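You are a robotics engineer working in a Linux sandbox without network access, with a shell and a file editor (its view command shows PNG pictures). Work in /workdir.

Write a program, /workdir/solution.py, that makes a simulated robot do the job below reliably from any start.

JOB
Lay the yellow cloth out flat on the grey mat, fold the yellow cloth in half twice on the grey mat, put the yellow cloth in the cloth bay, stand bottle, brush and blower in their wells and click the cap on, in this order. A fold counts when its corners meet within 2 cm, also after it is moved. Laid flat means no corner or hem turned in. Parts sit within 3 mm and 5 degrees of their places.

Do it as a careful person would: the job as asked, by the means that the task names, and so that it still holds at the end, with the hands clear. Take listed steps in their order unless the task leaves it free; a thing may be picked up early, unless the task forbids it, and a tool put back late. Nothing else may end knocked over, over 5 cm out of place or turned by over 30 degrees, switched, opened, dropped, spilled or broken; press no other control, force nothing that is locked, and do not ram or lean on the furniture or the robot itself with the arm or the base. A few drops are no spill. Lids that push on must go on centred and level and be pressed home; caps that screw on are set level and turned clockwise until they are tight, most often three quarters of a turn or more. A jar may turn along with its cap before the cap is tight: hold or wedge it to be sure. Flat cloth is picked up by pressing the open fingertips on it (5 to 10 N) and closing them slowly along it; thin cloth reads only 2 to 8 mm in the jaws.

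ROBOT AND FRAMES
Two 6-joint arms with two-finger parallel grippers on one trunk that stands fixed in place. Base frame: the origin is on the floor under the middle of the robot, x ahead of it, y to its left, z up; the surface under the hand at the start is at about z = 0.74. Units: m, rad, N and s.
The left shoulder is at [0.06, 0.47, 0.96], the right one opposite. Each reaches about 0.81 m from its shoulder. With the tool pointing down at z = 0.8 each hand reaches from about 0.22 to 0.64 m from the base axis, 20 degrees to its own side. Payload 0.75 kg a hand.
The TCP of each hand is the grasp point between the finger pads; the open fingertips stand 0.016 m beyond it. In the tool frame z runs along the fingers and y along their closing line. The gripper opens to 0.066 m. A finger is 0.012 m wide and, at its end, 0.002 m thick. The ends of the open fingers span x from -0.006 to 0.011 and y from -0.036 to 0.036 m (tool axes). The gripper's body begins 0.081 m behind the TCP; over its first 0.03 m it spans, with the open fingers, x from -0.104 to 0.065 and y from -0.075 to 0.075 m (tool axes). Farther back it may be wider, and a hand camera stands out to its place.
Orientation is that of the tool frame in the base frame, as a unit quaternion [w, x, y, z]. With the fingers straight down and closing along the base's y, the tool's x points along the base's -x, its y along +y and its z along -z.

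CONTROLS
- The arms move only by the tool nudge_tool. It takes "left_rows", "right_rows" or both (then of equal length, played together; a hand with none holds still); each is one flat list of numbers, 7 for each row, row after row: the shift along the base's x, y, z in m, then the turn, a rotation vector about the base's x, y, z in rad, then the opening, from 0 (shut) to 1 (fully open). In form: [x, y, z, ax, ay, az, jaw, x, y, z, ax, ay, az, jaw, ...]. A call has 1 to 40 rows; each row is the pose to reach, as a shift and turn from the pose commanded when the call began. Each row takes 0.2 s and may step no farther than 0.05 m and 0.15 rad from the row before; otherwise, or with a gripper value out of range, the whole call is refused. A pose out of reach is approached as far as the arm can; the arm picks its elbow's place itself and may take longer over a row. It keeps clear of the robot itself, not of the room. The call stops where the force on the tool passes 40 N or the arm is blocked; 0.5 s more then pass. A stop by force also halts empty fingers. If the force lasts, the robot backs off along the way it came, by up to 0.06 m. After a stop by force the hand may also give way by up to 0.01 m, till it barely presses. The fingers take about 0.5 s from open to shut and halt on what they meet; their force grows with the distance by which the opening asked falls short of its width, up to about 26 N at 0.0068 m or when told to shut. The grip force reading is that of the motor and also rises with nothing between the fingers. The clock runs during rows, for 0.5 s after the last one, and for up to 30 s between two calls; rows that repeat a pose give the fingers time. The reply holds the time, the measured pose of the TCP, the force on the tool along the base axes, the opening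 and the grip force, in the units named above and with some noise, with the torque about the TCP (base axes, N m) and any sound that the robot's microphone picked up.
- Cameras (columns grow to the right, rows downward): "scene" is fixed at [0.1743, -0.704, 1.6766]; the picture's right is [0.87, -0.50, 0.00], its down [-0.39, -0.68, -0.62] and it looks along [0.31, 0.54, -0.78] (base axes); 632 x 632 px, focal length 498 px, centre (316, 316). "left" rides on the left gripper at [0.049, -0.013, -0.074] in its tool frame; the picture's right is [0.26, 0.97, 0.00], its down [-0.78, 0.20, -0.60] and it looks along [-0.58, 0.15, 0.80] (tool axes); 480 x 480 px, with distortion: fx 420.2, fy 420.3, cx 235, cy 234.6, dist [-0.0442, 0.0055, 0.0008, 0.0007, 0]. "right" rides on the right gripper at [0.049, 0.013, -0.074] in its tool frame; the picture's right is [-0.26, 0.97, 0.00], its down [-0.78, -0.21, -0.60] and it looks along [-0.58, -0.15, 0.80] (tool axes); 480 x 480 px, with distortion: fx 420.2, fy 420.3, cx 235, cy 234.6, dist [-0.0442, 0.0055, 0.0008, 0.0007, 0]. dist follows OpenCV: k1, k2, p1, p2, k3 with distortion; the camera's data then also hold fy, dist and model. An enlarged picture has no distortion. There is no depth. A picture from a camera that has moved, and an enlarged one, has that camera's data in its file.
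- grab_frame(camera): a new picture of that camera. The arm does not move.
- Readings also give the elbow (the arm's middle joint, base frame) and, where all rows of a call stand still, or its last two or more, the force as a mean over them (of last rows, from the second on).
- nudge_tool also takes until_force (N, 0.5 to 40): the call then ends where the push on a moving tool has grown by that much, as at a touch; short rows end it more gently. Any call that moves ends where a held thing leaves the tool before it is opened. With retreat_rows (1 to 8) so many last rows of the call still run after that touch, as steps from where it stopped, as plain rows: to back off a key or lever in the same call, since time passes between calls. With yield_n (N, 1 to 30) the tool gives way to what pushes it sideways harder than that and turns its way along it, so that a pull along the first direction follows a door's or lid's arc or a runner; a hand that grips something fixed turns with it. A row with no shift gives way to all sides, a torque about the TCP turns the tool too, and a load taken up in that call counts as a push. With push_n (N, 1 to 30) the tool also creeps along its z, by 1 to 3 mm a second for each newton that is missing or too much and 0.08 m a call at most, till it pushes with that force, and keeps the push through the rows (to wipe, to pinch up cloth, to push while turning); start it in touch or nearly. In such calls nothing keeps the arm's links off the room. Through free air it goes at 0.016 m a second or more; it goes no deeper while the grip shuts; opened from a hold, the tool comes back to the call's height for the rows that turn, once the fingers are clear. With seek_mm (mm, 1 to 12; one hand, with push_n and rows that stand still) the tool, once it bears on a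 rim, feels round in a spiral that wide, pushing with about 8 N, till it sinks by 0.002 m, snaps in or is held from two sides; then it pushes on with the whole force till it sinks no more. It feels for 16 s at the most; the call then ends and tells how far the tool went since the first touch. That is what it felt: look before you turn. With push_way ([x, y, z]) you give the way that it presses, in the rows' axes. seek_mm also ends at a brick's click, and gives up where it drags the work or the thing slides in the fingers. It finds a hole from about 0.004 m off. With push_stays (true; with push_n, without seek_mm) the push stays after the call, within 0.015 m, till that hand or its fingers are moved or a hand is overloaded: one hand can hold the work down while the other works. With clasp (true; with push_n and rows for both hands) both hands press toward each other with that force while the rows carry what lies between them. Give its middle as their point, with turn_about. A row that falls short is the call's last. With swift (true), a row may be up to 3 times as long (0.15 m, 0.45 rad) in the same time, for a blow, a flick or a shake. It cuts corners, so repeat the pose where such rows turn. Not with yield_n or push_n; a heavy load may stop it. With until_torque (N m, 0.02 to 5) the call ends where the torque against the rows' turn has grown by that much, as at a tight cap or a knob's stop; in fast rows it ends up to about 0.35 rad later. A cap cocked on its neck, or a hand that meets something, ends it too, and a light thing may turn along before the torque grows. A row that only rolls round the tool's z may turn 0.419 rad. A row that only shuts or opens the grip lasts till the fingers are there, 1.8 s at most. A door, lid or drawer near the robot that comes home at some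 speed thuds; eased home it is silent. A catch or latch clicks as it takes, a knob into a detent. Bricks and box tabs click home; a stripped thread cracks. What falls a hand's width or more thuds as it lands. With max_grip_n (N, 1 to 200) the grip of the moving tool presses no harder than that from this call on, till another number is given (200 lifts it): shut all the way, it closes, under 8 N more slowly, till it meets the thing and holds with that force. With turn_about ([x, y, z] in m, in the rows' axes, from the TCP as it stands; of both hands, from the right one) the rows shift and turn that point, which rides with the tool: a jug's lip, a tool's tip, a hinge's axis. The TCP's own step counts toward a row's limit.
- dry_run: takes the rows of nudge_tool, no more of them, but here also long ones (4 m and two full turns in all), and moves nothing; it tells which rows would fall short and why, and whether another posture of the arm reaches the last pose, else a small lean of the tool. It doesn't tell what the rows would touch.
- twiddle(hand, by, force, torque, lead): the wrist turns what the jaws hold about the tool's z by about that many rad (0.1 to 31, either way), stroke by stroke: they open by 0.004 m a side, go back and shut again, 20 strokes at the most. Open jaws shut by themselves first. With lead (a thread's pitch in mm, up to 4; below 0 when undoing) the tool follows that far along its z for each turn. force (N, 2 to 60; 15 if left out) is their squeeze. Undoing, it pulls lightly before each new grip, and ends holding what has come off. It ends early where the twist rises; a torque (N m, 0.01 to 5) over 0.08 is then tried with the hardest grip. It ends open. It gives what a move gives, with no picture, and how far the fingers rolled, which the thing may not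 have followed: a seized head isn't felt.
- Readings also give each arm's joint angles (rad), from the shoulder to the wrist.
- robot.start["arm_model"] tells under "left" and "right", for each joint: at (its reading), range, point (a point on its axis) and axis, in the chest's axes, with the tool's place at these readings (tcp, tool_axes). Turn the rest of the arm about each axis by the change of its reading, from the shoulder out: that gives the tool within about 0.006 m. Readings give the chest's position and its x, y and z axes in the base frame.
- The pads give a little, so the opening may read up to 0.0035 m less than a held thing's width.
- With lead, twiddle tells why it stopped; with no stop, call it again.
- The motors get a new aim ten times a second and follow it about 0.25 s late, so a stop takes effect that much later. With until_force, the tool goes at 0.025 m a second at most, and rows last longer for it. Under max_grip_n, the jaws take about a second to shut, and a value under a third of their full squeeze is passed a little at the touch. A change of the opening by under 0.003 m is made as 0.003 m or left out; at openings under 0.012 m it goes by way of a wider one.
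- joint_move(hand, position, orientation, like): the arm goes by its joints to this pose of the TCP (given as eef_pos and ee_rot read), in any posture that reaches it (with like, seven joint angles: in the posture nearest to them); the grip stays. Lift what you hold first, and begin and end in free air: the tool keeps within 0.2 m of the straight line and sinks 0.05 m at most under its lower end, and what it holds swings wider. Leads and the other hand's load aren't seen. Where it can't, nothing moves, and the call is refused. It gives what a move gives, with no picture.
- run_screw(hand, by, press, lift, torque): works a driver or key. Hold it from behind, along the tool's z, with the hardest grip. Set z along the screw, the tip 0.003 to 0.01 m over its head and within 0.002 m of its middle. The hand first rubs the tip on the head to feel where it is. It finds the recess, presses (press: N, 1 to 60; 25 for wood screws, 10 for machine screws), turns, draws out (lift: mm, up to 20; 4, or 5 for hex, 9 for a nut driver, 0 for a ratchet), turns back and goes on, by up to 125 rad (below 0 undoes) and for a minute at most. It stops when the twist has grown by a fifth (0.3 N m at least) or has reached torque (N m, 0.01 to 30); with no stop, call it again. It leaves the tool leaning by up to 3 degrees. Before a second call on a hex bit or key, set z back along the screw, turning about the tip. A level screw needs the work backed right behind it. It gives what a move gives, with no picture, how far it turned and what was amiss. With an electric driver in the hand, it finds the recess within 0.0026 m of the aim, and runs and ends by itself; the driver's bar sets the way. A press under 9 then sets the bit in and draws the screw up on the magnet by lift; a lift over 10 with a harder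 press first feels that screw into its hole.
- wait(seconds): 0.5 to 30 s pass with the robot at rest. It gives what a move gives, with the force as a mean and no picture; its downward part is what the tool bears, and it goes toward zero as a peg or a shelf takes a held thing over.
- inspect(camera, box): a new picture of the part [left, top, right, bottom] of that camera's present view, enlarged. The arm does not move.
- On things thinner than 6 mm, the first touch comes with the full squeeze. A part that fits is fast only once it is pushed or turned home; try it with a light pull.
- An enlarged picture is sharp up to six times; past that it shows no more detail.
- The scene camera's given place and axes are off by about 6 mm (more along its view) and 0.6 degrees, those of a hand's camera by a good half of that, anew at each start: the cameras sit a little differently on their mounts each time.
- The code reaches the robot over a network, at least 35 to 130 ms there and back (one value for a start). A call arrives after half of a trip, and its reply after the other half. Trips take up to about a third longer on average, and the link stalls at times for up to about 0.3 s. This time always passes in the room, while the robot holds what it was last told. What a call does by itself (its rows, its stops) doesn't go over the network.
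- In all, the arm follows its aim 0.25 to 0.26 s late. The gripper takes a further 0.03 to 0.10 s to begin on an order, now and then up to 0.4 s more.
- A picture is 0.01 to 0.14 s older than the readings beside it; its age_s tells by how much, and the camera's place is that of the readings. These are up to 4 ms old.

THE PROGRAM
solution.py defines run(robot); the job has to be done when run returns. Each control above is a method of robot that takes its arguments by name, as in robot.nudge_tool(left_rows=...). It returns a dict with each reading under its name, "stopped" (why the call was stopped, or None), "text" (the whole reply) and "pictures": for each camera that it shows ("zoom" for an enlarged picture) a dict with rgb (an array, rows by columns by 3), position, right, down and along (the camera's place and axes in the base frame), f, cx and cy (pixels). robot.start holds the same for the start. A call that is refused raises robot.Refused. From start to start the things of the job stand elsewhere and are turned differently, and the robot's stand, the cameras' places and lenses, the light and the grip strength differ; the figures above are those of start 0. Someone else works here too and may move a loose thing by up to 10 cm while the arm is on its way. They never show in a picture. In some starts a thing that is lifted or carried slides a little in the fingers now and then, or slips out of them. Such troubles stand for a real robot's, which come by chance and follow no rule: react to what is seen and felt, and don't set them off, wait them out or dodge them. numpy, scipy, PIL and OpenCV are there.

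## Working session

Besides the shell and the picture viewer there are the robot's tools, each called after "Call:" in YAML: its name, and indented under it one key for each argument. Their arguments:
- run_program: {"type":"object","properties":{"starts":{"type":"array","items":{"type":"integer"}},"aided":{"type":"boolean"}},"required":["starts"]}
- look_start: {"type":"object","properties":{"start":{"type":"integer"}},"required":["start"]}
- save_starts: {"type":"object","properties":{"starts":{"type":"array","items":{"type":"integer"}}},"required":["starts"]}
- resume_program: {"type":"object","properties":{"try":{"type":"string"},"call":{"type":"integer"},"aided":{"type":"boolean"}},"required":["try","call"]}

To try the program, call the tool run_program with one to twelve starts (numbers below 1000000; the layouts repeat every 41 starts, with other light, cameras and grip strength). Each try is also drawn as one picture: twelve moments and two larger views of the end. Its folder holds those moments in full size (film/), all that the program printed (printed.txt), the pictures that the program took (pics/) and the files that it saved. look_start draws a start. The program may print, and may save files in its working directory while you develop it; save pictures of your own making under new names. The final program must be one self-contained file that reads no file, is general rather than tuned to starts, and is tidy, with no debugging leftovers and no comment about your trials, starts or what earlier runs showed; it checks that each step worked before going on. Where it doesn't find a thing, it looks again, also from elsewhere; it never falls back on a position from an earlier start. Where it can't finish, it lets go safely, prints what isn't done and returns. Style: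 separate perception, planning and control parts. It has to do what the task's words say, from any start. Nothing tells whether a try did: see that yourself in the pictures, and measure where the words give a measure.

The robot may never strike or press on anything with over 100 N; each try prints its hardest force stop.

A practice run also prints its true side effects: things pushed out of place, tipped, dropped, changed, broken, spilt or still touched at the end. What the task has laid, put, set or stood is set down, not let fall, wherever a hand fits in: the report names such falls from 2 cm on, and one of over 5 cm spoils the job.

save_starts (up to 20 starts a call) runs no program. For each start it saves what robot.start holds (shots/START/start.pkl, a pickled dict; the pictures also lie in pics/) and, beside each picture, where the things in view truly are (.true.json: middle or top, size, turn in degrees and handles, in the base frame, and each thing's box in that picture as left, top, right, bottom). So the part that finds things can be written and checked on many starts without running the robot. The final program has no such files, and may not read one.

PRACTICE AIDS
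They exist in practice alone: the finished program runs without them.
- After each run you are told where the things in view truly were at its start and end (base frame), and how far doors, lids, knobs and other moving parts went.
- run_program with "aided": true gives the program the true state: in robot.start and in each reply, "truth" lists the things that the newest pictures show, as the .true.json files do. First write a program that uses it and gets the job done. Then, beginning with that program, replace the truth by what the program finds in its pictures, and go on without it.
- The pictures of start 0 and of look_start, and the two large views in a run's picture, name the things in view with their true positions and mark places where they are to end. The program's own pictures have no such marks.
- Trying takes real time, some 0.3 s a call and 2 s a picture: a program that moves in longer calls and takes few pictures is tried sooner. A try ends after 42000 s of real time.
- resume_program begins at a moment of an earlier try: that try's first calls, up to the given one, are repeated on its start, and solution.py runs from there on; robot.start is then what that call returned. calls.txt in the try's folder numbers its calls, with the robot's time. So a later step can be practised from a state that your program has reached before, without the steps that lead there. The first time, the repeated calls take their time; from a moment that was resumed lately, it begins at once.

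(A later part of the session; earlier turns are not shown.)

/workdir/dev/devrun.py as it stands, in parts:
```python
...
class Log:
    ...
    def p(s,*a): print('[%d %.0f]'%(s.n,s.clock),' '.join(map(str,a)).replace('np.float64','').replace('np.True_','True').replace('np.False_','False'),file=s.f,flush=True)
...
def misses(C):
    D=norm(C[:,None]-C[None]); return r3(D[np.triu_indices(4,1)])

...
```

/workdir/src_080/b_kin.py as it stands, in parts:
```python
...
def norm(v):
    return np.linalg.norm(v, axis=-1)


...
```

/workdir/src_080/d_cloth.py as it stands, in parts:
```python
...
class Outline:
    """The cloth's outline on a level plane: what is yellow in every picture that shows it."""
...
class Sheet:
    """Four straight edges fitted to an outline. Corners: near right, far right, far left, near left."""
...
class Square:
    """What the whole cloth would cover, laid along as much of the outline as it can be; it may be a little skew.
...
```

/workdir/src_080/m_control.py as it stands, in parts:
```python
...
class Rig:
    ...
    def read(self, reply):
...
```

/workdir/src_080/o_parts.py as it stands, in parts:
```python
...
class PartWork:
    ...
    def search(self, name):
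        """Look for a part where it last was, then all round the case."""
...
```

```bash
cd /workdir; cat src/k_plan.py; cat dev/t_f1plan.py; cat src/p_survey.py
```

```text
# ======================================================================================================
# Planning: the room and paths through it
# ======================================================================================================
ARM_GAP = 0.03
LEAST_WRIST_BEND = 0.3  # nearer to straight, the wrist would have to spin
LEVEL = np.zeros(3)
AHEAD, LEFTWARD = heading(0), heading(np.pi / 2)


def finger_points(opening):
    """Points on the edges of both fingers, in the tool frame."""
    tip = np.array([[-0.001, 0, 0.0155], [0.010, 0, 0.0155], [0.010, 0.003, 0.0155], [-0.001, 0.003, 0.0155]])
    root = np.array([[-0.022, 0.005, -0.046], [0.022, 0.005, -0.046], [0.022, 0.027, -0.046], [-0.022, 0.027, -0.046]])
    edges = np.linspace(tip, root, 7)
    points = np.vstack([edges.reshape(-1, 3), (edges[:, 2] + edges[:, 3]) / 2]) + [0, opening / 2, 0]
    return np.vstack([points, points * [1, -1, 1]])


class Room:
    """What the arms must keep clear of: the table, the platform, the case, the leaflet and the loose parts."""

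    def __init__(self, calibration):
        self.calibration = calibration
        self.parts, self.bay_filled = {}, False
        self.pushed_case = None  # the case's frame, once it has been touched
        self.leaflet, self.leaflet_half = calibration.mat @ Pose([MAT_HALF - 0.075, 0, 0], np.eye(3)), 0.36

    @property
    def case(self):
        return self.pushed_case or self.calibration.case

    def on_table(self, point):
        """Whether a point is over the part of the table that the job's things can be on."""
        x, y, _ = self.calibration.case.inv()(point)
        before_leaflet = self.leaflet.inv()(point)[0] < 0 or abs(self.leaflet.inv()(point)[1]) > self.leaflet_half
        return bool(-0.225 < x < 0.32 and -0.36 < y < 0.8 and before_leaflet)

    def distance(self, points, skip=()):
        """How far points are from all but the table."""
        in_case, (x, y, z) = self.case.inv()(points), self.leaflet.inv()(points).T
        before = (z - TABLE) * np.sin(LEAFLET_LEAN) - x * np.cos(LEAFLET_LEAN)
        gaps = [np.maximum(before, np.maximum(z - LEAFLET_TOP, np.abs(y) - self.leaflet_half))]
        if "case" not in skip:
            to_wall = BAY_HALF - np.abs(in_case[:, :2]).max(1)
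            outside = np.minimum(box_distance(in_case, CASE_BOX, CASE_TOP), box_distance(in_case, BOARD_BOX, BOARD_TOP))
            gaps.append(np.where((to_wall > 0) & (not self.bay_filled), np.hypot(to_wall, np.maximum(z - CASE_TOP, 0)), outside))
        gaps += [part.distance(points) for name, part in self.parts.items() if name not in skip]
        return np.min(gaps, 0)

    def clearance(self, hand, q, opening=JAW_SPAN, skip=(), load=None):
        """The arm's least gap to the room; its fingers may touch the table. `load`: balls in the tool frame."""
        arm = self.calibration.arm[hand]
        tool = arm.tool(q)
        centres, radii = (column[FINGER_BALLS:-10] for column in robot_balls(arm, q))
        gaps = [np.minimum(self.distance(centres, skip), centres[:, 2] - TABLE) - radii,
                box_distance(centres, (-1, PLATFORM_FRONT - 0.03, -1, 1), PLATFORM_TOP) - radii,
                self.distance(tool(finger_points(opening)), skip)]
        if load is not None:
            gaps.append(self.distance(tool(load[:, :3]), skip) - load[:, 3])
        return min(gap.min() for gap in gaps)

    def arms_apart(self, joints):
        (a, a_radii), (b, b_radii) = (robot_balls(self.calibration.arm[hand], joints[hand]) for hand in HANDS)
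        return (norm(a[:, None] - b[None]) - a_radii[:, None] - b_radii[None]).min()

    def admits(self, hand, pose, opening, margin=0.01, joints=None, **options):
        """The joint readings for a pose that is well within reach and clear, also of the other arm's `joints`."""
        arm = self.calibration.arm[hand]
        q = arm.joints(pose)
        farther = pose.shifted(0.016 * unit(at_height(pose.p - SHOULDER[hand], 0)))
        if q is None or q[4] < LEAST_WRIST_BEND or arm.joints(farther) is None:
            return None
        if joints is not None and self.arms_apart({**joints, hand: q}) < ARM_GAP:
            return None
        return q if self.clearance(hand, q, opening, **options) >= margin else None


def straight_path(arm, q, poses, counts=None):
    """Joint readings that take the tool from q along straight lines through the poses, or None."""
    path, last = [q], arm.tool(q)
    for k, pose in enumerate(poses):
        count = counts[k] if counts else steps_between(last, pose)
        for t in np.arange(1, count + 1) / count:
            q = arm.joints(last.towards(pose, t), path[-1])
            if q is None or np.abs(q - path[-1]).max() > 0.6:
                return None
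            path.append(q)
        last = pose


def steps_between(a, b):
    shift, turn = a.gap(b)
    return int(max(shift / 0.015, turn / 0.06)) + 1


def joint_path(q, goal):
    return np.linspace(q, goal, int(np.abs(goal - q).max() / 0.04) + 2)


def stretch_paths(paths):
    """Resample the hands' paths to one length."""
    count = max(len(path) for path in paths.values())
    return {hand: resample(path, np.linspace(0, len(path) - 1, count)) for hand, path in paths.items()}


def resample(path, places):
    return np.column_stack([np.interp(places, np.arange(len(path)), column) for column in np.transpose(path)])


def free_paths(room, hand, q, goal, opening, load=None):
    """Paths from q to the goal's joints that keep clear of the room, the shortest first."""
    arm = room.calibration.arm[hand]
    ends = [room.clearance(hand, end, opening, load=load) for end in (q, goal)]
    low = min(arm.tool(end).p[2] for end in (q, goal))
    for height in (0.0, 0.87, 0.93, 1.0, 1.07, 1.14):
        legs = []
        for end in (q, goal):
            pose = arm.tool(end)
            inward = unit(at_height(SHOULDER[hand] - pose.p, 0)) * max(0, height - pose.p[2])
            options = (straight_path(arm, end, [Pose(at_height(pose.p + share * inward, max(pose.p[2], height)), pose.r)])
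                       for share in (0, 0.3, 0.7))
            legs.append(next((leg for leg in options if leg is not None), None))
        if legs[0] is None or legs[1] is None:
            continue
        across = joint_path(legs[0][-1], legs[1][-1])
        tight = [(legs[0], min(ends[0], 0.02) - 0.004), (across, min(*ends, 0.035) - 0.003),
                 (legs[1], min(ends[1], 0.02) - 0.004)]
        if (all(room.clearance(hand, step, opening, load=load) >= margin for leg, margin in tight for step in leg)
                and all(arm.tool(step).p[2] >= max(min(low, 0.9) - 0.01, 0.83) for step in across)):
            yield np.vstack([legs[0], across[1:], legs[1][-2::-1]])


def looking_pose(hand, target, turn, distance):
    """The tool pose with this turn whose camera has the target in the free middle of its picture."""
    mount = CAMERA_MOUNT[hand]
    sight = turn @ mount.r @ unit([-0.03 * SIDE[hand], -0.14, 1])
    return Pose(target - distance * sight - turn @ mount.p, turn)


def plan_view(room, hand, target, distance, joints=None, swing=0.0, tilt=-0.3, roll=0.0, load=None):
    """Joint readings from which the hand's camera sees the target, as nearly as asked as the arm can; or None."""
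    options = sorted(((abs(more) + 0.6 * abs(turn) + 5 * nearer, more, turn, nearer) for nearer in (0, 0.06, 0.12)
                      for more in (0, -0.15, 0.15, 0.3, 0.45, 0.6, 0.8, 1.0) for turn in (0, 0.4, -0.4, 0.9, -0.9)))
    for _, more, turn, nearer in options:
        facing = bearing(target - SHOULDER[hand]) + swing + turn
        pose = looking_pose(hand, target, tool_turn(facing, tilt + more, roll), max(distance - nearer, 0.17))
        q = room.admits(hand, pose, JAW_SPAN, 0.035, joints, load=load)
        if q is not None and pose.p[2] > TABLE + 0.06:
            return q
    return None


def resting_joints(room, hand):
    return room.calibration.arm[hand].joints(Pose([0.36, -0.42 * SIDE[hand], 1.07], tool_turn(0.0)))
import sys,re; sys.path.insert(0,'/workdir/dev')
from devrun import *
class Stub:
    def __init__(s,room): s.room,s.calibration=room,room.calibration; s.opening={h:.002 for h in HANDS}; s.joints={h:resting_joints(room,h) for h in HANDS}; s.log=[]
    def arm(s,h): return s.calibration.arm[h]
    def tool(s,h): return s.arm(h).tool(s.joints[h])
    def tip(s,h): return s.tool(h)(TIP)
    def wait(s,t): pass
    def shift(s,*a): pass
    def glide(s,poses,speed=0,**k):
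        for h,w in poses.items():
            p=straight_path(s.arm(h),s.joints[h],w); assert p is not None,h; s.joints[h]=p[-1]
        s.log.append(str([(h[0],r3(Hold.of(h,w[-1]).tip-[0,0,TABLE]),np.round(Hold.of(h,w[-1]).lean[:2],1).tolist()) for h,w in poses.items()]).replace(' ','').replace("'",''))
for r in sorted(glob.glob('/workdir/runs/0[67]*_start*')):
    if not os.path.exists(r+'/dev.pkl'): continue
    D=load_dev(r.split('/')[-1]); room=Room(D['cal']); room.leaflet,room.leaflet_half=Pose(*D['leaflet']),LEAFLET_HALF+.02
    E=[e for e in D['events'] if e['kind']=='outline']; k=[i for i,e in enumerate(E) if e['stage']=='f1']
    if not k: continue
    e=E[k[0]-1]; o=Outline.__new__(Outline); o.points,o.known,o.centre=e['points'],e['known'],e['centre']
    rig=Stub(room); w=ClothWork(rig); w.approach=lambda h:None; w.release=lambda *a:None
    class C: offset=lambda s,*a:0
    w.close_look=lambda h:C()
    def pinch(holds,j): 
        for h,x in holds.items(): rig.joints[h]=rig.arm(h).joints(x.pose); w.held[h]=0
    w.pinch=pinch; t=time.process_time()
    try: w.fold_first(o)
    except Exception as x: print('ERR',repr(x))
    print(r[-12:],int(r.split('start')[1])%41,r3(room.calibration.mat.p[:2]),r3(room_ahead(room,(-.1,-.02),0)),'%.1fs'%(time.process_time()-t),*rig.log[1:3],rig.log[-1])
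# ======================================================================================================
# Control: the first look round
# ======================================================================================================
# Looks as (x, y of the target, distance, swing, tilt, roll): the right hand's in the case's frame, the left's in the mat's.
SURVEY = [{"right": (-0.13, 0.0, 0.42, 0.0, -0.35, 0.0), "left": (0.0, 0.12, 0.42, 0.0, -0.3, 0.0)},
          {"right": (-0.12, -0.13, 0.38, -0.8, -0.15, 0.0)},
          {"right": (-0.12, 0.13, 0.38, 0.7, -0.15, 0.0), "left": (0.0, 0.1, 0.33, 0.5, 0.2, -0.5)},
          {"right": (0.05, 0.0, 0.3, -0.7, 0.0, -0.3), "left": (-0.05, 0.1, 0.3, -0.5, 0.1, 0.6)},
          {"right": (0.0, 0.3, 0.3, 0.3, 0.2, -0.6), "left": (0.0, 0.2, 0.4, -0.2, -0.2, -0.3)}]


def survey(rig):
    """Find the mat, the case and the leaflet, and calibrate both arms. Gives the pictures taken."""
    views = [rig.view(camera, picture) for camera, picture in rig.robot.start["pictures"].items()]
    arms = {hand: rig.arm(hand) for hand in HANDS}
    places = find_fixtures(views, arms)
    for hand in HANDS:
        if rig.joints[hand][2] < 0.4:
            rig.bend(hand)
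    for facing in (0.0, 0.6, -0.6):
        if places is None:
            rig.follow({hand: joint_path(rig.joints[hand], arms[hand].joints(Pose([0.36, -0.3 * SIDE[hand], 1.1], tool_turn(facing))))
                        for hand in HANDS}, hold=1)
            views += [rig.look(camera) for camera in ("scene",) + HANDS]
            places = find_fixtures(views, arms)
    if places is None:
        raise Failed("the mat and the case are not to be seen")
    calibration = rig.calibration = Calibration(*places)
    room = rig.room = Room(calibration)
    for view in sorted(views, key=lambda view: view.camera != "scene"):
        if view.camera in HANDS:
            calibration.add_fingers(view)
        calibration.add(view)
    frames = {"right": "case", "left": "mat"}
    for looks in SURVEY:
        goals = {}
        for hand, (x, y, distance, *how) in looks.items():
            target = calibration.fixtures[frames[hand]]([x, y, TABLE])
            goal = plan_view(room, hand, target, distance, {**rig.joints, **goals} if goals else None, *how)
            goals.update({} if goal is None else {hand: goal})
        views += rig.look_from(goals)
    leaflet = find_leaflet(views, calibration)
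    if leaflet is not None:
        room.leaflet, room.leaflet_half = leaflet, LEAFLET_HALF + 0.02
    for x, roll in ((0.33, 0.0), (0.5, 2.7)):  # the postures of the second fold
        holds = {hand: Hold([x, -0.07 - 0.13 * SIDE[hand], 0.93], -SIDE[hand] * roll, 0.75 * SIDE[hand] * LEFTWARD) for hand in HANDS}
        goals = {hand: room.admits(hand, hold.pose, JAW_SPAN, 0.03) for hand, hold in holds.items()}
        views += rig.look_from({hand: goal for hand, goal in goals.items() if goal is not None})
    for view in views:
        view.pose = calibration.camera_pose(view)
    calibration.grey = mat_grey(views, calibration)
    return views
```

```bash
cd /workdir; cat src/o_parts.py
```

```text
# ======================================================================================================
# Control: the parts
# ======================================================================================================
class PartWork:
    """Finds the parts, moves them out of the cloth's way, and seats them; all with the right hand."""
    SQUEEZE = {"bottle": 16, "brush": 14, "blower": 7, "cap": 14}
    SINK_TRIES = {"bottle": 3, "brush": 3, "blower": 1, "cap": 6}  # with one grip; a miss tilts a part in the fingers
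    # Where a missing part is looked for: x and y in the case's frame, and the swing of the view.
    SEARCH = [(-0.13, -0.12, -0.9), (-0.13, 0.1, 0.9), (-0.14, 0.0, 0.0), (0.05, 0.0, 0.0), (0.0, 0.25, 0.3), (0.0, -0.22, -0.3),
              (0.2, 0.0, 0.0), (-0.1, 0.4, 0.5)]

    def __init__(self, rig, views):
        self.rig, self.room, self.calibration = rig, rig.room, rig.calibration
        self.held = None  # the pose of the part in the hand, in the tool's frame
        self.seated = []
        self.nudges = {name: cycle(0.0017 * np.array([LEVEL, LEVEL, AHEAD, -AHEAD, LEFTWARD, -LEFTWARD])) for name in PROFILES}
        self.heard_before = 0  # how many sounds had been heard before a part was last taken
        self.overview = [Sight(view, self.calibration) for view in views if view.camera == "right"][:4]
        for name in ("blower", "bottle", "brush", "cap"):
            part = locate_part(name, self.overview, self.room)
            if part is not None:
                self.room.parts[name] = part
                for sight in self.overview:
                    sight.hide(part)

    # ------------------------------------------------------------------------------------------ looking
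    def sights(self, views, name):
        return [Sight(view, self.calibration, [part for part in self.room.parts.values() if part.name != name]) for view in views]

    def look_at(self, name, target, distance, **how):
        return self.sights(self.rig.sight({"right": target}, distance, **how), name)

    def search(self, name):
        """Look for a part where it last was, then all round the case."""
        last = self.room.parts.get(name)
        looks = [(self.calibration.case([x, y, TABLE]), swing) for x, y, swing in self.SEARCH]
        for target, swing in ([] if last is None else [(at_height(last.middle, TABLE), 0.0)]) + looks:
            sights = self.look_at(name, target, 0.34, swing=swing, tilt=-0.2)
            part = locate_part(name, sights, self.room) if sights else None
            if part is not None:
                self.room.parts[name] = part
                return part
        self.room.parts.pop(name, None)
        raise Failed(f"the {name} is not to be seen")

    def examine(self, name):
        """The part as a close look shows it; the cap's open end is told from its darkness."""
        part = self.room.parts.get(name) or self.search(name)
        for _ in range(3):
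            swings = [0.0]
            if name == "cap" and part.lying:
                swings = [wrap(bearing(way * part.axis) - bearing(part.middle - SHOULDER["right"])) for way in (1, -1)]
            sights = [sight for swing in swings for sight in
                      self.look_at(name, part.middle, 0.2, swing=np.clip(swing, -2.5, 2.5), tilt=0.15 if len(swings) > 1 else -0.2)]
            seen = locate_part(name, sights, self.room, part) if sights else part
            if seen is not None and (norm(seen.middle - part.middle) < 0.03 or name != "cap"):
                self.room.parts[name] = right_way_round(sights, seen, self.room.case) if name == "cap" else seen
                return self.room.parts[name]
            part = self.room.parts[name] = seen or self.search(name)
        raise Failed(f"the {name} does not stay in its place")

    # ------------------------------------------------------------------------------------------- moving
    def go_over(self, pose, **options):
        self.rig.travel({"right": self.rig.arm("right").joints(pose)}, hold=1, **options)

    def holds(self, part):
        give = 0.014 if part.name == "blower" else 0.004
        return 2 * part.radii[1] - give < self.rig.opening["right"] < 2 * part.radii[1] + 0.003

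    def pick(self, grip):
        """Look once more from over the part, take it and lift it."""
        rig, name = self.rig, grip.part.name
        self.go_over(grip.backed(grip.pose), jaws={"right": grip.opening / JAW_SPAN})
        part = follow_part(self.sights([rig.learn("right")], name), grip.part)
        if part is None:
            raise Failed(f"the {name} is no longer there")
        self.room.parts[name], grip = part, grip.on(part)
        rig.settle({"right": grip.backed(grip.pose)}, 0.003, 1)
        near = grip.pose.shifted(-0.004 * grip.pose.r[:, 2])
        stopped = rig.glide({"right": [near]}, 0.07)
        if stopped or rig.tool("right").gap(near)[0] > 0.007:
            rig.glide({"right": [grip.backed(grip.pose)]}, 0.07)
            raise Failed(f"something is in the way of the fingers at the {name}")
        rig.settle({"right": grip.pose}, 0.001, 2)
        rig.grip({"right": 0.0}, 1, max_grip_n=self.SQUEEZE[name])
        tool = rig.tool("right")
        held = tool.inv() @ part.pose
        planned = grip.pose.inv() @ part.pose
        self.held = Pose([held.p[0], 0.0, held.p[2]], planned.r)
        if not self.holds(part):
            self.let_go(grip)
            raise Failed(f"the grip missed the {name}")
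        del self.room.parts[name]
        self.look_in_hand(part, False)
        rig.load["right"] = np.column_stack([self.held(part.hull()), np.zeros(len(part.hull()))])
        rig.glide({"right": [tool.shifted((BAY_FLOOR + CARRY - part.bottom) * UP)]}, 0.08)

    def look_in_hand(self, part, lifted=True):
        """Measure how the part sits in the fingers and, over the wells, where the case is."""
        if not self.holds(part):
            raise Failed(f"the {part.name} has slipped out")
        tool = self.rig.tool("right")
        part, (sight,) = Part(part.name, tool @ self.held), self.sights([self.rig.look("right")], part.name)
        if self.room.pushed_case and norm(self.room.case.inv()(part.middle)[:2] - [0.128, 0]) < 0.08:
            sight.hide(part)
            self.room.pushed_case = follow_case(sight, self.room.case) or self.room.case
        self.held = tool.inv() @ held_part(sight, part, tool, lifted).pose

    def let_go(self, grip):
        rig = self.rig
        self.room.parts[grip.part.name] = Part(grip.part.name, rig.tool("right") @ self.held)
        self.held = rig.load["right"] = None
        rig.grip({"right": grip.opening / JAW_SPAN}, 2, max_grip_n=200)
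        rig.withdraw(["right"], grip.reach)

    def move(self, part, places):
        """Take a part to the first of the places that the arm can; a seat is felt into."""
        rig = self.rig
        plan = plan_move(self.room, rig.joints, part, places)
        if plan is None:
            return None
        grip, place, pose = plan
        self.pick(grip)
        try:
            self.go_over(aligned(pose, self.held, place).shifted(CARRY * UP), speed=0.15)
            self.look_in_hand(part)
            rig.glide({"right": [aligned(pose, self.held, place).shifted(LIFT * UP)]}, 0.08)
            self.look_in_hand(part)
            self.lower(place, pose)
        except Failed:
            self.set_aside(grip)
            raise
        self.let_go(grip)
        return place

    def lower(self, place, pose):
        rig = self.rig
        if place.bottom > BOARD_TOP + 0.002:
            return self.sink(place.name, pose)
        pose = aligned(pose, self.held, place)
        rig.glide({"right": [pose.shifted(0.006 * UP)]}, 0.06)
        rig.settle({"right": pose.shifted(0.004 * UP)}, 0.002, 1)
        rig.glide({"right": [pose.shifted(-0.002 * UP)]}, 0.025)

    def descend(self, pose):
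        """Go down to a pose in steps, each aimed anew, or until the part bears. The fingers stay over the wells."""
        rig, friction = self.rig, 3.0
        bottom = max(pose.p[2] - 0.002, CASE_TOP + 0.003 - (pose.r @ TIP)[2])
        for step in range(12):
            height, push = rig.tool("right").p[2], rig.force["right"][2]
            if height < bottom + 0.003 or push > friction + 3.5 and step:
                break
            friction = np.clip(push, friction, 6.5) if step < 3 else friction
            rig.glide({"right": [Pose(at_height(pose.p, max(bottom, height - (0.005 if step < 5 else 0.008))), pose.r)]}, 0.03)

    def sink(self, name, pose):
        """Lower the held part into its well, or the cap over the nozzle; where it lands on the rim, look and try again."""
        for nudge in islice(self.nudges[name], self.SINK_TRIES[name]):
            seat = seat_of(self.room, name)
            self.descend(aligned(pose, self.held, seat).shifted(nudge))
            self.look_in_hand(seat)
            if (self.rig.tool("right") @ self.held).p[2] < seat.pose.p[2] + PAST_THE_RIM[name]:
                return
            self.rig.glide({"right": [aligned(pose, self.held, seat).shifted((LIFT + 0.005) * UP)]}, 0.04)
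            self.look_in_hand(seat)
        raise Failed(f"the {name} does not go in")

    def set_aside(self, grip):
        """After a failure: set what is still in the fingers down at a bare place, and let go."""
        rig, part = self.rig, grip.part
        if rig.opening["right"] > 0.003:
            tool = rig.tool("right")
            now = Part(part.name, tool @ self.held)
            rig.glide({"right": [tool.shifted(max(0.002, BAY_FLOOR + CARRY - now.bottom) * UP)]}, 0.06)
            yaws = (None,) if abs(now.axis[2]) > 0.7 else (bearing(now.axis),)
            poses = [aligned(tool, self.held, place) for place in parking_places(self.room, part, self.overview, yaws)]
            pose = next((pose for pose in poses if grip.cost(self.room, pose, rig.joints) is not None), grip.pose)
            self.go_over(pose.shifted(CARRY * UP), speed=0.15)
            rig.glide({"right": [pose.shifted(-0.002 * UP)]}, 0.05)
            self.let_go(grip)
        else:
            self.held = rig.load["right"] = None
            rig.grip({"right": 1.0}, 1, max_grip_n=200)

    # --------------------------------------------------------------------------------------------- steps
    def park(self, part):
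        """Stand a part at a bare place; if no grip allows that, lay it down so that one will."""
        yaws = tuple(bearing(self.calibration.case.r[:, 0]) + np.array([0.5, -0.5, 0.25, -0.25, 0.0]) * np.pi)
        if not (self.move(part, parking_places(self.room, part, self.overview)[:8])
                or self.move(part, parking_places(self.room, part, self.overview, yaws)[:20])):
            raise Failed(f"the {part.name} is out of reach")

    def clear_the_way(self):
        for name in PROFILES:
            for _ in range(5):
                try:
                    if not in_the_way(self.room, self.room.parts.get(name) or self.search(name)):
                        break
                    part = self.examine(name)
                    if in_the_way(self.room, part):
                        self.park(part)
                except Failed as trouble:
                    print("clearing the way:", trouble)

    def press_cap(self, turn, push):
        """Press on the cap with the shut fingertips. Gives whether it was heard to snap home."""
        rig, top = self.rig, seat_of(self.room, "cap").pose([0, 0, PROFILES["cap"][-1][0]])
        pose = Pose(top - turn @ TIP, turn)
        if rig.tool("right").gap(pose)[0] > 0.05:
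            self.go_over(pose.shifted(0.04 * UP), jaws={"right": 0.0})
        else:
            rig.glide({"right": [pose.shifted(0.03 * UP)]}, 0.08)
        rig.glide({"right": [pose.shifted(0.02 * UP)]}, 0.04, jaws={"right": 0.0}, hold=2)
        rig.settle({"right": pose.shifted(0.012 * UP)}, 0.001, 3)
        rig.glide({"right": [pose.shifted(0.001 * UP)]}, 0.02)
        if rig.tool("right").p[2] > pose.p[2] + 0.0055:  # it sits cocked, and a light touch may right it
            push = 6
        rig.grip({"right": 0.0}, 12, push_n=push, push_way=[0, 0, -1])
        rig.send({"right": [(height * UP, LEVEL, 0.0) for height in np.linspace(0.012, 0.03 + push / 1000, 5)]})
        return any("snap" in sound for sound in rig.sounds[self.heard_before:])

    def click_cap(self):
        """Press the cap until it snaps. Gives whether it is then seen on the bottle."""
        turn = self.rig.tool("right").r
        for push in (25, 30, 30, 30):
            snapped = self.press_cap(turn, push)
            if not self.sits("cap", 0.004 if snapped else 0.012):
                return False
            if snapped:
                return True
        print("the cap was not heard to click")
        return self.sits("cap")

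    def sits(self, name, within=0.004):
        """Whether a look shows the part home in its seat."""
        seat = seat_of(self.room, name)
        sights = self.look_at(name, seat.middle, 0.2, tilt=0.25)
        case = sights and follow_case(sights[0], self.room.case, 0.008)
        if case:
            self.room.pushed_case = case
        else:
            self.find_case()
        seat = seat_of(self.room, name)
        seen = fit_edges(sights, seat, SEATED_PLAY) if sights and match(sights, seat) > 0.3 else None
        return (seen is not None and norm(seen.middle - seat.middle) < within
                and sights[0].match(seen, KEY_COLOURS[name][:1])[0] > 0.25)

    def find_case(self):
        """Measure where the case is now; the parts in its wells go with it."""
        room = self.room
        last = room.pushed_case = room.case
        for distance, y, swing in ((0.3, 0.0, 0.0), (0.4, 0.0, -0.4), (0.4, 0.12, 0.0), (0.4, -0.12, 0.0)):
            for sight in self.look_at(None, last([0.128, y, CASE_TOP]), distance, tilt=0.0, swing=swing):
                case = locate_case(sight, last) or follow_case(sight, last, 0.01)
                if case:
                    room.pushed_case = case
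                    room.parts.update({name: seat_of(room, name) for name in self.seated})
                    return
        raise Failed("the case is not to be seen")

    def seat(self, name):
        """Bring a part to its seat, by way of standing it up if need be."""
        troubled = False
        for _ in range(8):
            try:
                if troubled:
                    self.find_case()
                part = self.examine(name)
                if not part.upright:
                    self.park(part)
                    continue
                self.heard_before = len(self.rig.sounds)
                if not self.move(part, [seat_of(self.room, name)]):
                    raise Failed(f"the {name} is out of reach")
                if self.click_cap() if name == "cap" else self.sits(name):
                    self.seated.append(name)
                    return
            except Failed as trouble:
                print(f"seating the {name}:", trouble)
                troubled = True
        raise Failed(f"the {name} is not in its place")
```

```bash
cd /workdir/dev; cat > t_flat.py <<'E'
from devrun import *
import re
rows=[]
for f in sorted(sum([glob.glob(f'/workdir/runs/{p}_start*/dev.pkl') for p in sys.argv[1:]],[])):
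    run=f.split('/')[-2]; D=pickle.load(open(f,'rb')); E=D['events']
    for i,e in enumerate(E):
        if not(e['kind']=='outline' and e['stage']=='spread'): continue
        nxt=[x for x in E[i+1:] if x['kind']=='outline']
        if not nxt or nxt[0]['stage']!='f1': continue
        o=Outline.__new__(Outline); o.points,o.known,o.centre=e['points'],e['known'],e['centre']; sh=Sheet(o); q=Square(o)
        K=e['C'][[norm(e['C']-c).argmin() for c in sh.corners]]
        F=[x for x in E[i:] if x['kind']=='fold']; res=''
        for x in F[:2]:
            C=x['C']
            res+=' F1 %2d %2d'%tuple(1000*norm(C[p[0]]-C[p[1]]) for p in (x['far'],x['near'])) if x['stage']==1 else ' F2 %d/%d'%(max(misses(C*[1,1,0])),max(misses(C)))
        g=lambda v:' '.join('%3d'%round(1000*x) for x in v)
        print(run.replace('_start','_'),'true',g(norm((K-np.roll(K,-1,0))[:,:2])),'z',g(K[:,2]-TABLE),'| seen',g(sh.sides),'rag',g([sh.ragged]),'lack',g(q.lack[::16]),'e',g([q.lack[k+3:k+14].max() for k in (0,16,32,48)]),'sup %.2f'%q.support,'A %.3f'%(e['area']/CLOTH_SIDE**2),res)
E
python t_flat.py 078 079 080
```

```text
078_208 true 313 316 311 314 z   6   7   4   3 | seen 312 318 306 311 rag   5 lack   2   1   1   5 e   2   4   2   5 sup 0.92 A 0.996  F1 10 16 F2 16/20
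078_212 true 309 314 313 313 z   1   1  11   5 | seen 308 315 320 313 rag   6 lack   5   5   6   2 e   2   6   3   2 sup 0.85 A 1.010  F1  4 13 F2 13/24
078_214 true 312 315 315 308 z   1   1   5   2 | seen 308 316 309 309 rag   5 lack   7   5   1   7 e   2   4   3   4 sup 0.92 A 0.988  F1 24 15 F2 36/36
078_215 true 309 317 316 310 z   1   4   1   5 | seen 312 315 314 312 rag   4 lack   6   3   4   2 e   2   4   2   2 sup 0.93 A 1.001  F1  2 10 F2 20/20
078_219 true 307 316 311 310 z   8  11   7   8 | seen 316 319 305 307 rag   4 lack   7   0   0   4 e   4   5   3   4 sup 0.91 A 0.995  F1 14  9 F2 19/20
078_222 true 310 311 312 314 z   1   4  12   4 | seen 315 316 314 312 rag   5 lack   5   1   0   4 e   3   1   1   2 sup 0.90 A 1.009  F1  6 17 F2 13/23
078_229 true 312 317 312 311 z   2   5   4   5 | seen 313 321 309 309 rag   6 lack   3   1   3   4 e   4   4   3   3 sup 0.90 A 0.997  F1  9 25 F1  9 19
078_231 true 313 317 312 308 z   1   5  14   8 | seen 313 317 314 309 rag   4 lack   4   1   2   1 e   2   3   3   2 sup 0.94 A 1.000  F1  7 15 F2 26/26
078_242 true 314 314 310 312 z   4   1  12   7 | seen 312 317 309 307 rag   6 lack   4   5   3   2 e   4   4   5   5 sup 0.93 A 0.987  F1  5 16 F2 15/16
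079_214 true 309 313 316 314 z   1   2   1   4 | seen 303 316 317 309 rag   8 lack   7   4   4   5 e   3   6   3   4 sup 0.90 A 0.988  F1  6  4 F2 12/18
079_217 true 311 315 312 310 z   8   8   5   4 | seen 315 320 309 310 rag   5 lack   6   1   1   3 e   3   3   2   2 sup 0.87 A 1.007  F1  7 19 F2 21/21
079_222 true 314 309 302 317 z   8   1  14   5 | seen 314 314 312 316 rag   5 lack   5   2   1   3 e   2   2   3   2 sup 0.91 A 1.005  F1 12 22 F2 31/31
079_226 true 314 318 311 313 z   1   6   8   6 | seen 318 312 310 312 rag   5 lack   2   1   1   1 e   3   3   2   2 sup 0.92 A 1.004  F1  5  9 F2 6/17
079_239 true 314 318 311 313 z   3   5   1   2 | seen 315 316 305 309 rag   4 lack   3   2   7   5 e   3   5   4   5 sup 0.92 A 0.991  F1 26 33
079_242 true 315 315 314 312 z   2   3   1   7 | seen 319 318 312 310 rag   3 lack   2   0   6   1 e   2   3   3   2 sup 0.86 A 1.010  F1  4 13 F2 17/18
079_246 true 312 316 311 313 z   1   4   1   5 | seen 316 313 309 310 rag   4 lack   1   2   8   4 e   3   3   4   4 sup 0.93 A 0.995  F1 22 12 F2 20/27
079_252 true 317 311 313 314 z   2   3   5   3 | seen 314 318 315 313 rag   6 lack   2   3   1   2 e   2   2   4   1 sup 0.87 A 1.012  F1 24 14 F2 38/38
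079_259 true 301 317 312 299 z   1   5   8   8 | seen 314 319 314 311 rag   6 lack  10   1   3   2 e   2   3   3   3 sup 0.87 A 1.007  F1 27 17 F2 25/26
079_269 true 315 303 309 308 z  10   3  12  12 | seen 313 309 313 312 rag   7 lack   8   2   6   8 e   4   4   4   2 sup 0.90 A 0.991  F1 12 30
079_274 true 312 316 309 311 z   6  11   6   5 | seen 317 314 305 305 rag   5 lack   4   0   1   7 e   5   5   8   3 sup 0.89 A 0.984  F1 13 17 F2 19/21
079_284 true 304 318 310 306 z   1   5   4   6 | seen 316 319 311 310 rag   5 lack   9   2   1   6 e   3   2   2   2 sup 0.87 A 1.004  F1 20 13 F2 46/46
080_295 true 313 318 313 313 z   8   7   6   2 | seen 312 317 314 310 rag   5 lack   5   1   1   3 e   4   3   3   2 sup 0.92 A 1.002  F1 12 15 F2 21/21
080_298 true 317 316 312 311 z   1   3   1   8 | seen 317 318 309 309 rag   3 lack   5   0   6   5 e   2   3   2   3 sup 0.91 A 1.001  F1  7  7 F2 17/21
080_301 true 304 314 306 315 z   1  13   1  11 | seen 318 314 307 314 rag   6 lack   5   2   3  12 e   4   3   3   3 sup 0.90 A 0.999  F1 34 18 F2 42/43
080_305 true 316 316 301 299 z   7   6   6   1 | seen 315 314 305 311 rag   6 lack   3   2   1  12 e   2   5   2   5 sup 0.93 A 0.993  F1  8 13
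080_311 true 313 316 313 311 z   1   3   5   6 | seen 315 317 313 307 rag   4 lack   4   2   2   3 e   4   2   4   2 sup 0.92 A 0.999  F1 10 27 F2 23/29
080_314 true 315 313 316 310 z   1   6   1   6 | seen 317 314 309 308 rag   4 lack   1   1   4   3 e   3   3   4   3 sup 0.95 A 0.995  F1  4  8 F2 11/11
080_320 true 314 316 315 311 z   1   5   3   8 | seen 319 315 312 311 rag   4 lack   4   2   2   2 e   3   4   1   2 sup 0.89 A 1.008  F1  5  6 F2 13/17
080_322 true 314 301 307 311 z   1   4  18   4 | seen 316 312 310 309 rag  10 lack   3   2   9   4 e   4   4   4   2 sup 0.93 A 0.991  F1  3 23 F2 8/27
080_323 true 315 316 313 310 z   3   7   1   8 | seen 320 319 308 310 rag   5 lack   3   5   5   4 e   3   3   3   3 sup 0.86 A 1.007  F1  7 13 F2 10/15
080_327 true 311 316 311 314 z  11   3   3   4 | seen 311 313 313 314 rag   7 lack   9   1   2   4 e   3   3   2   2 sup 0.92 A 0.998  F1 24 26 F2 35/40
```

```bash
cd /workdir/dev; cat story.py | head -30; python story.py 080_299 | cut -c1-200; python story.py 080_321 | cut -c1-200
```

```text
import sys,re
for a in sys.argv[1:]:
    run=a.split(':')[0].replace('_','_start'); lo,hi=[float(x) for x in (a.split(':')+['0','9999'])[1:3]] if a.count(':')==2 else (0,9999)
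    print('==',a); line=''
    for l in open(f'/workdir/runs/{run}/log.txt'):
        m=re.match(r'\[(\d+) (\d+)\] +(.*)',l)
        if not m or not lo<=float(m[2])<=hi: continue
        t,s=m[2],m[3]
        if s.startswith('pinched'): line+=' pinch '+' '.join('%s%s@%s/%.1f'%(h,c,dd,float(o)*1000) for h,c,dd,o in re.findall(r"'(\w)': \((\d), (\d+), \[.*?\], ([\d.]+)\)",s))
        elif s.startswith('stretched'): line+=' str '+s.split()[1]
        elif s.startswith('outline'):
            m2=re.match(r'outline area ([\d.]+) open ([\d.]+) sides (\[.*?\]) skew (\S+) z (\[.*?\])',s)
            line+=f'\n {t}: A{m2[1]} sk{m2[4]} z{m2[5]}'.replace(', ',',') if m2 else f'\n {t}: A'+s.split()[2]
        elif s.startswith('square'): line+=' '+re.sub(r'square support ([\d.]+) skew (\S+) corners (\[.*?\]) faults (.*)',r'sup\1 q\2 \3 \4',s).replace(', ',',').replace(': ',':')
        elif s.startswith('true corners'): line+=' T'+str([int(b) for a_,b in re.findall(r'\((-?\d+), (\d+)\)',s)]).replace(' ','')
        elif s.startswith('ears'): line+=' E'+s[5:].replace("'",'').replace(', ',',')
        elif s.startswith(('F1','F2','BAY')): line+=' '+s.replace(', ',',')
        elif s.startswith('ACT'): line+=' => '+('lay'+s[15:].strip('{} ').join(' ' if s[15:].strip('{} ') else '') + s[15:].strip('{} ') if 'spread_once' in s else s[4:].split(' lean')[0])
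        elif s.startswith(('spreading','STOP','FAILED')): line+=' !!'+s[:60]
    print(line[1:])
== 080_299
 42: A0.24 pinch l0@27/1.7
 66: A0.35 pinch r0@24/1.7
 84: A0.43 pinch r0@21/1.7 l3@22/2.6 str 267 => lay turned
 128: A0.90 sk-4.9 z[1,35,12,1] sup0.56 q-3.0 [13,22,26,7] {0:13,16:22,32:26,12:18,20:28} T[20,66,65,4] => sweep right [386, -215] 0.0
 151: A0.90 sk-4.8 z[1,35,12,1] sup0.56 q-3.5 [15,21,33,7] {0:15,16:21,32:33,12:20} T[20,67,65,4] pinch l2@26/2.9 r1@10/2.9 => lay
 187: A0.91 sk-4.1 z[1,6,2,7] sup0.71 q-1.8 [21,1,1,17] {0:21,48:17,57:42} T[33,5,4,14] => draw [41, 4]
 207: A1.00 sk-2.6 z[1,5,4,8] sup0.91 q-0.2 [10,1,1,5] {0:10} T[19,5,3,3] => sweep right [335, -235] 0.0
 230: A1.00 sk-2.6 z[1,5,4,8] sup0.91 q-0.2 [10,1,1,4] {0:10} T[18,4,4,3] E[] [l119 r130 s127,l86 s104,r95 s92,l81] => draw [-30, -3]
 252: A1.01 sk-3.0 z[1,5,4,4] sup0.89 q-1.2 [10,1,2,3] {} T[16,4,0,1] E[0] [l127 r140 s140,l82 s104,r98 s91,l94] => swing -178
 276: A1.00 sk1.0 z[2,4,5,1] sup0.88 q0.5 [3,1,2,8] {} T[3,1,3,4] pinch l1@22/3.5 r0@18/3.2 => lay turned
 313: A0.91 sk-9.5 z[1,26,10,1] sup0.67 q-0.7 [28,18,32,6] {0:28,16:18,32:32,21:27} T[44,39,69,3] => sweep right [363, -199] 0.0
 334: A0.91 sk-8.9 z[1,22,10,1] sup0.68 q-0.8 [27,22,44,6] {0:27,16:22,32:44,22:26} T[45,44,69,3] pinch l2@17/2.6 r3@6/2.3 => lay
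 370: A0.93 sk-7.5 z[1,6,13,2] sup0.69 q1.5 [34,2,7,8] {0:34} T[56,7,19,2] => draw [44, 15]
 390: A0.99 sk-6.5 z[1,6,14,3] sup0.90 q0.0 [22,3,5,5] {0:22} T[40,6,16,1] => sweep right [339, -247] 0.0
 411: A0.99 sk-6.3 z[1,6,14,3] sup0.91 q0.3 [21,3,5,5] {0:21} T[37,6,18,2] => draw [-42, 4]
 433: A0.98 sk-6.9 z[1,7,14,5] sup0.85 q-1.2 [18,6,4,4] {0:18} T[34,11,17,5] => draw [47, 0]
 453: A1.00 sk-6.9 z[1,6,14,5] sup0.88 q-0.7 [20,1,3,3] {0:20} T[37,5,15,2] => swing -179
 478: A0.99 sk7.6 z[4,14,6,2] sup0.85 q0.3 [4,3,2,23] {48:23} T[6,16,4,41] pinch l2@5/2.6 r1@19/3.2 => lay turned
 516: A0.86 sk-4.3 z[20,6,21,3] sup0.71 q-1.0 [41,5,19,49] {0:41,32:19,48:49,58:42} T[61,5,30,80] => sweep left [532, 138] 0.1
 542: A0.87 sk-1.6 z[20,6,14,3] sup0.75 q-1.2 [40,3,2,51] {0:40,48:51,57:40} T[59,5,11,80] pinch l3@16/3.8 r0@19/2.6 => lay
 582: A0.97 sk-6.1 z[6,7,21,6] sup0.76 q1.2 [33,4,3,3] {0:33} T[47,6,15,5] !!FAILED spread the cloth is out of reach ['draw_over', 'draw'
 587: A0.97 sk-6.1 z[6,7,21,6] sup0.76 q1.0 [32,5,3,3] {0:32} T[47,7,14,5] !!FAILED spread the cloth is out of reach ['draw_over', 'draw'
 592: A0.97 sk-6.1 z[6,7,21,6] sup0.76 q1.0 [33,5,4,3] {0:33} T[47,7,14,5] => sweep right [335, -224] 0.0
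 616: A0.99 sk-5.1 z[7,7,20,6] sup0.87 q0.7 [26,2,2,3] {0:26} T[37,4,12,4] !!FAILED spread the cloth is out of reach ['draw_over', 'draw'
 621: A0.99 sk-5.1 z[7,7,20,6] sup0.86 q0.7 [26,1,3,3] {0:26} T[37,4,12,5] => swing 90
 648: A0.99 sk2.6 z[6,1,7,15] sup0.87 q-1.0 [3,15,2,11] {16:15} T[4,25,4,6] pinch l3@24/3.8 r2@20/3.5
== 080_321
 65: A0.21 pinch l0@33/1.9
 95: A0.40 pinch r0@31/2.2
 119: A0.48 pinch r0@29/2.2 l3@22/2.9 str 281 => lay turned
 159: A0.70 sk-0.4 z[1,15,7,1] sup0.41 q-4.2 [29,89,41,7] {0:29,16:89,32:41,23:98,36:9} T[34,101,86,6] pinch l2@21/2.9 r1@14/2.4 => lay
 198: A0.93 sk-2.6 z[1,3,1,9] sup0.68 q-0.8 [22,5,5,18] {0:22,48:18,59:19} T[28,5,4,11] => draw [81, 13]
 218: A0.98 sk-2.1 z[1,2,3,8] sup0.90 q0.2 [12,6,4,6] {0:12} T[20,5,4,2] => sweep right [333, -206] 0.0
 239: A0.99 sk-2.1 z[1,2,2,7] sup0.91 q0.5 [14,6,3,3] {0:14} T[21,4,4,1] E[] [l121 r126 s126,l102 s118,r103 s97,l70] => draw [-63, -1]
 262: A0.99 sk-2.5 z[1,2,2,6] sup0.92 q-0.3 [11,8,2,1] {0:11} T[19,6,2,3] E[0] [l138 r140,l104 s120,r105 s98,l89 r92] pinch l3@21/3.4 r2@24/2.6 => lay turned
 306: A0.89 sk-0.5 z[10,35,22,1] sup0.59 q-2.5 [12,42,18,10] {0:12,16:42,32:18,48:10,10:11} T[17,77,40,8] pinch l0@23/2.9 r1@14/3.6 => lay
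 342: A0.96 sk-2.5 z[16,1,1,14] sup0.71 q-1.2 [16,6,7,16] {0:16,48:16,59:9} T[17,4,3,10] => draw [71, 4]
 366: A0.99 sk-2.1 z[14,1,1,9] sup0.88 q-0.8 [12,6,8,7] {0:12} T[12,3,2,4] => sweep right [329, -200] 0.0
 390: A0.99 sk-1.9 z[12,1,1,9] sup0.89 q-0.5 [12,6,9,7] {0:12} T[11,3,2,3] E[] [l87 r134 s129,l126 s72,r86 s87,l93] => draw [-62, -2]
 413: A1.00 sk-2.2 z[12,1,1,5] sup0.92 q-1.0 [8,5,6,4] {} T[10,1,3,1] E[] [l72 r140,l127 s77,r86 s86,l96 r83] => unskew -3.1
 435: A0.97 sk0.5 z[12,1,1,5] sup0.85 q2.2 [11,7,9,5] {0:11} T[12,3,5,4] E[] [l96 r137 s125,l126 s71,s91,l100 r82] => draw [66, -3]
 461: A0.98 sk0.4 z[12,2,1,5] sup0.91 q2.2 [13,4,10,4] {0:13} T[13,3,3,2] E[] [l85 r137 s129,l123 s73,r88 s89,l96] pinch l3@4/2.4 r0@22/3.1 => lay turned
 507: A0.97 sk-2.7 z[1,3,15,5] sup0.75 q0.5 [12,9,3,4] {0:12,16:9} T[19,7,13,1] => sweep right [369, -196] 0.0
 529: A0.97 sk-2.9 z[1,3,15,5] sup0.81 q1.8 [16,5,4,2] {0:16} T[22,3,15,1] pinch l2@22/2.6 r1@8/3.1 => lay
 565: A0.83 sk-5.2 z[1,3,9,4] sup0.52 q-0.7 [26,5,19,23] {0:26,32:19,48:23,43:37,54:40} T[32,3,29,18] pinch l3@22/4.1 r0@15/1.9 => lay turned
 600: A0.95 sk0.8 z[8,12,1,-2] sup0.79 q-0.3 [7,0,5,20] {48:20} T[5,8,0,4] pinch l2@17/3.6 r1@15/2.4 => lay
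 640: A0.94 sk0.1 z[6,8,5,1] sup0.71 q0.5 [6,3,11,5] {32:11,27:17} T[4,7,11,5] => draw [-74, -25]
 661: A0.98 sk-0.4 z[5,8,6,1] sup0.96 q-0.5 [5,1,1,5] {} T[2,4,2,4] E[] [l111 r100,l77 s49,r82 s75,l95 r110]
```

```bash
cd /workdir/dev; cat > t_lack.py <<'E'
import re,glob,ast,numpy as np,collections
R=[]
for f in sorted(glob.glob('/workdir/runs/07*_start*/log.txt')+glob.glob('/workdir/runs/080*/log.txt')):
    L=open(f).read().split('\n')
    for a,b in zip(L,L[1:]):
        m=re.search(r'square support ([\d.]+) skew \S+ corners (\[.*?\])',a)
        if m and float(m[1])>.8 and 'true corners' in b:
            lack=ast.literal_eval(m[2]); T=ast.literal_eval(b.split('corners ')[1])
            R+=[(k,l,z,t) for k,(l,(z,t)) in enumerate(zip(lack,T))]
R=np.array(R); print(len(R))
for l in range(2,15):
    s=R[R[:,1]==l]; print(l,len(s),'T<=6 %d  7-9 %d  10-13 %d  >13 %d'%tuple(np.histogram(s[:,3],[-1,6.5,9.5,13.5,999])[0]),' raised(z>=13) %d'%(s[:,2]>=13).sum(),'by corner',np.bincount(s[:,0],minlength=4),'bad',np.bincount(s[s[:,3]>9,0],minlength=4))
E
python t_lack.py
```

```text
904
2 104 T<=6 86  7-9 13  10-13 3  >13 2  raised(z>=13) 7 by corner [17 34 34 19] bad [0 1 4 0]
3 114 T<=6 98  7-9 6  10-13 6  >13 4  raised(z>=13) 10 by corner [24 26 39 25] bad [0 2 8 0]
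4 114 T<=6 100  7-9 6  10-13 3  >13 5  raised(z>=13) 9 by corner [24 18 30 42] bad [0 2 6 0]
5 93 T<=6 79  7-9 9  10-13 1  >13 4  raised(z>=13) 4 by corner [24 25 14 30] bad [0 2 3 0]
6 70 T<=6 58  7-9 8  10-13 3  >13 1  raised(z>=13) 1 by corner [13 20 22 15] bad [0 1 3 0]
7 54 T<=6 42  7-9 7  10-13 2  >13 3  raised(z>=13) 5 by corner [15 12 14 13] bad [1 0 4 0]
8 43 T<=6 22  7-9 13  10-13 2  >13 6  raised(z>=13) 3 by corner [14  6 11 12] bad [1 2 5 0]
9 23 T<=6 10  7-9 8  10-13 2  >13 3  raised(z>=13) 3 by corner [10  1  5  7] bad [3 0 2 0]
10 26 T<=6 5  7-9 9  10-13 4  >13 8  raised(z>=13) 0 by corner [13  1  4  8] bad [8 1 1 2]
11 21 T<=6 3  7-9 10  10-13 4  >13 4  raised(z>=13) 2 by corner [ 9  1  1 10] bad [7 0 1 0]
12 16 T<=6 2  7-9 3  10-13 4  >13 7  raised(z>=13) 2 by corner [8 0 2 6] bad [7 0 2 2]
13 16 T<=6 0  7-9 4  10-13 4  >13 8  raised(z>=13) 2 by corner [8 0 1 7] bad [8 0 1 3]
14 10 T<=6 0  7-9 0  10-13 0  >13 10  raised(z>=13) 2 by corner [7 1 0 2] bad [7 1 0 2]
```

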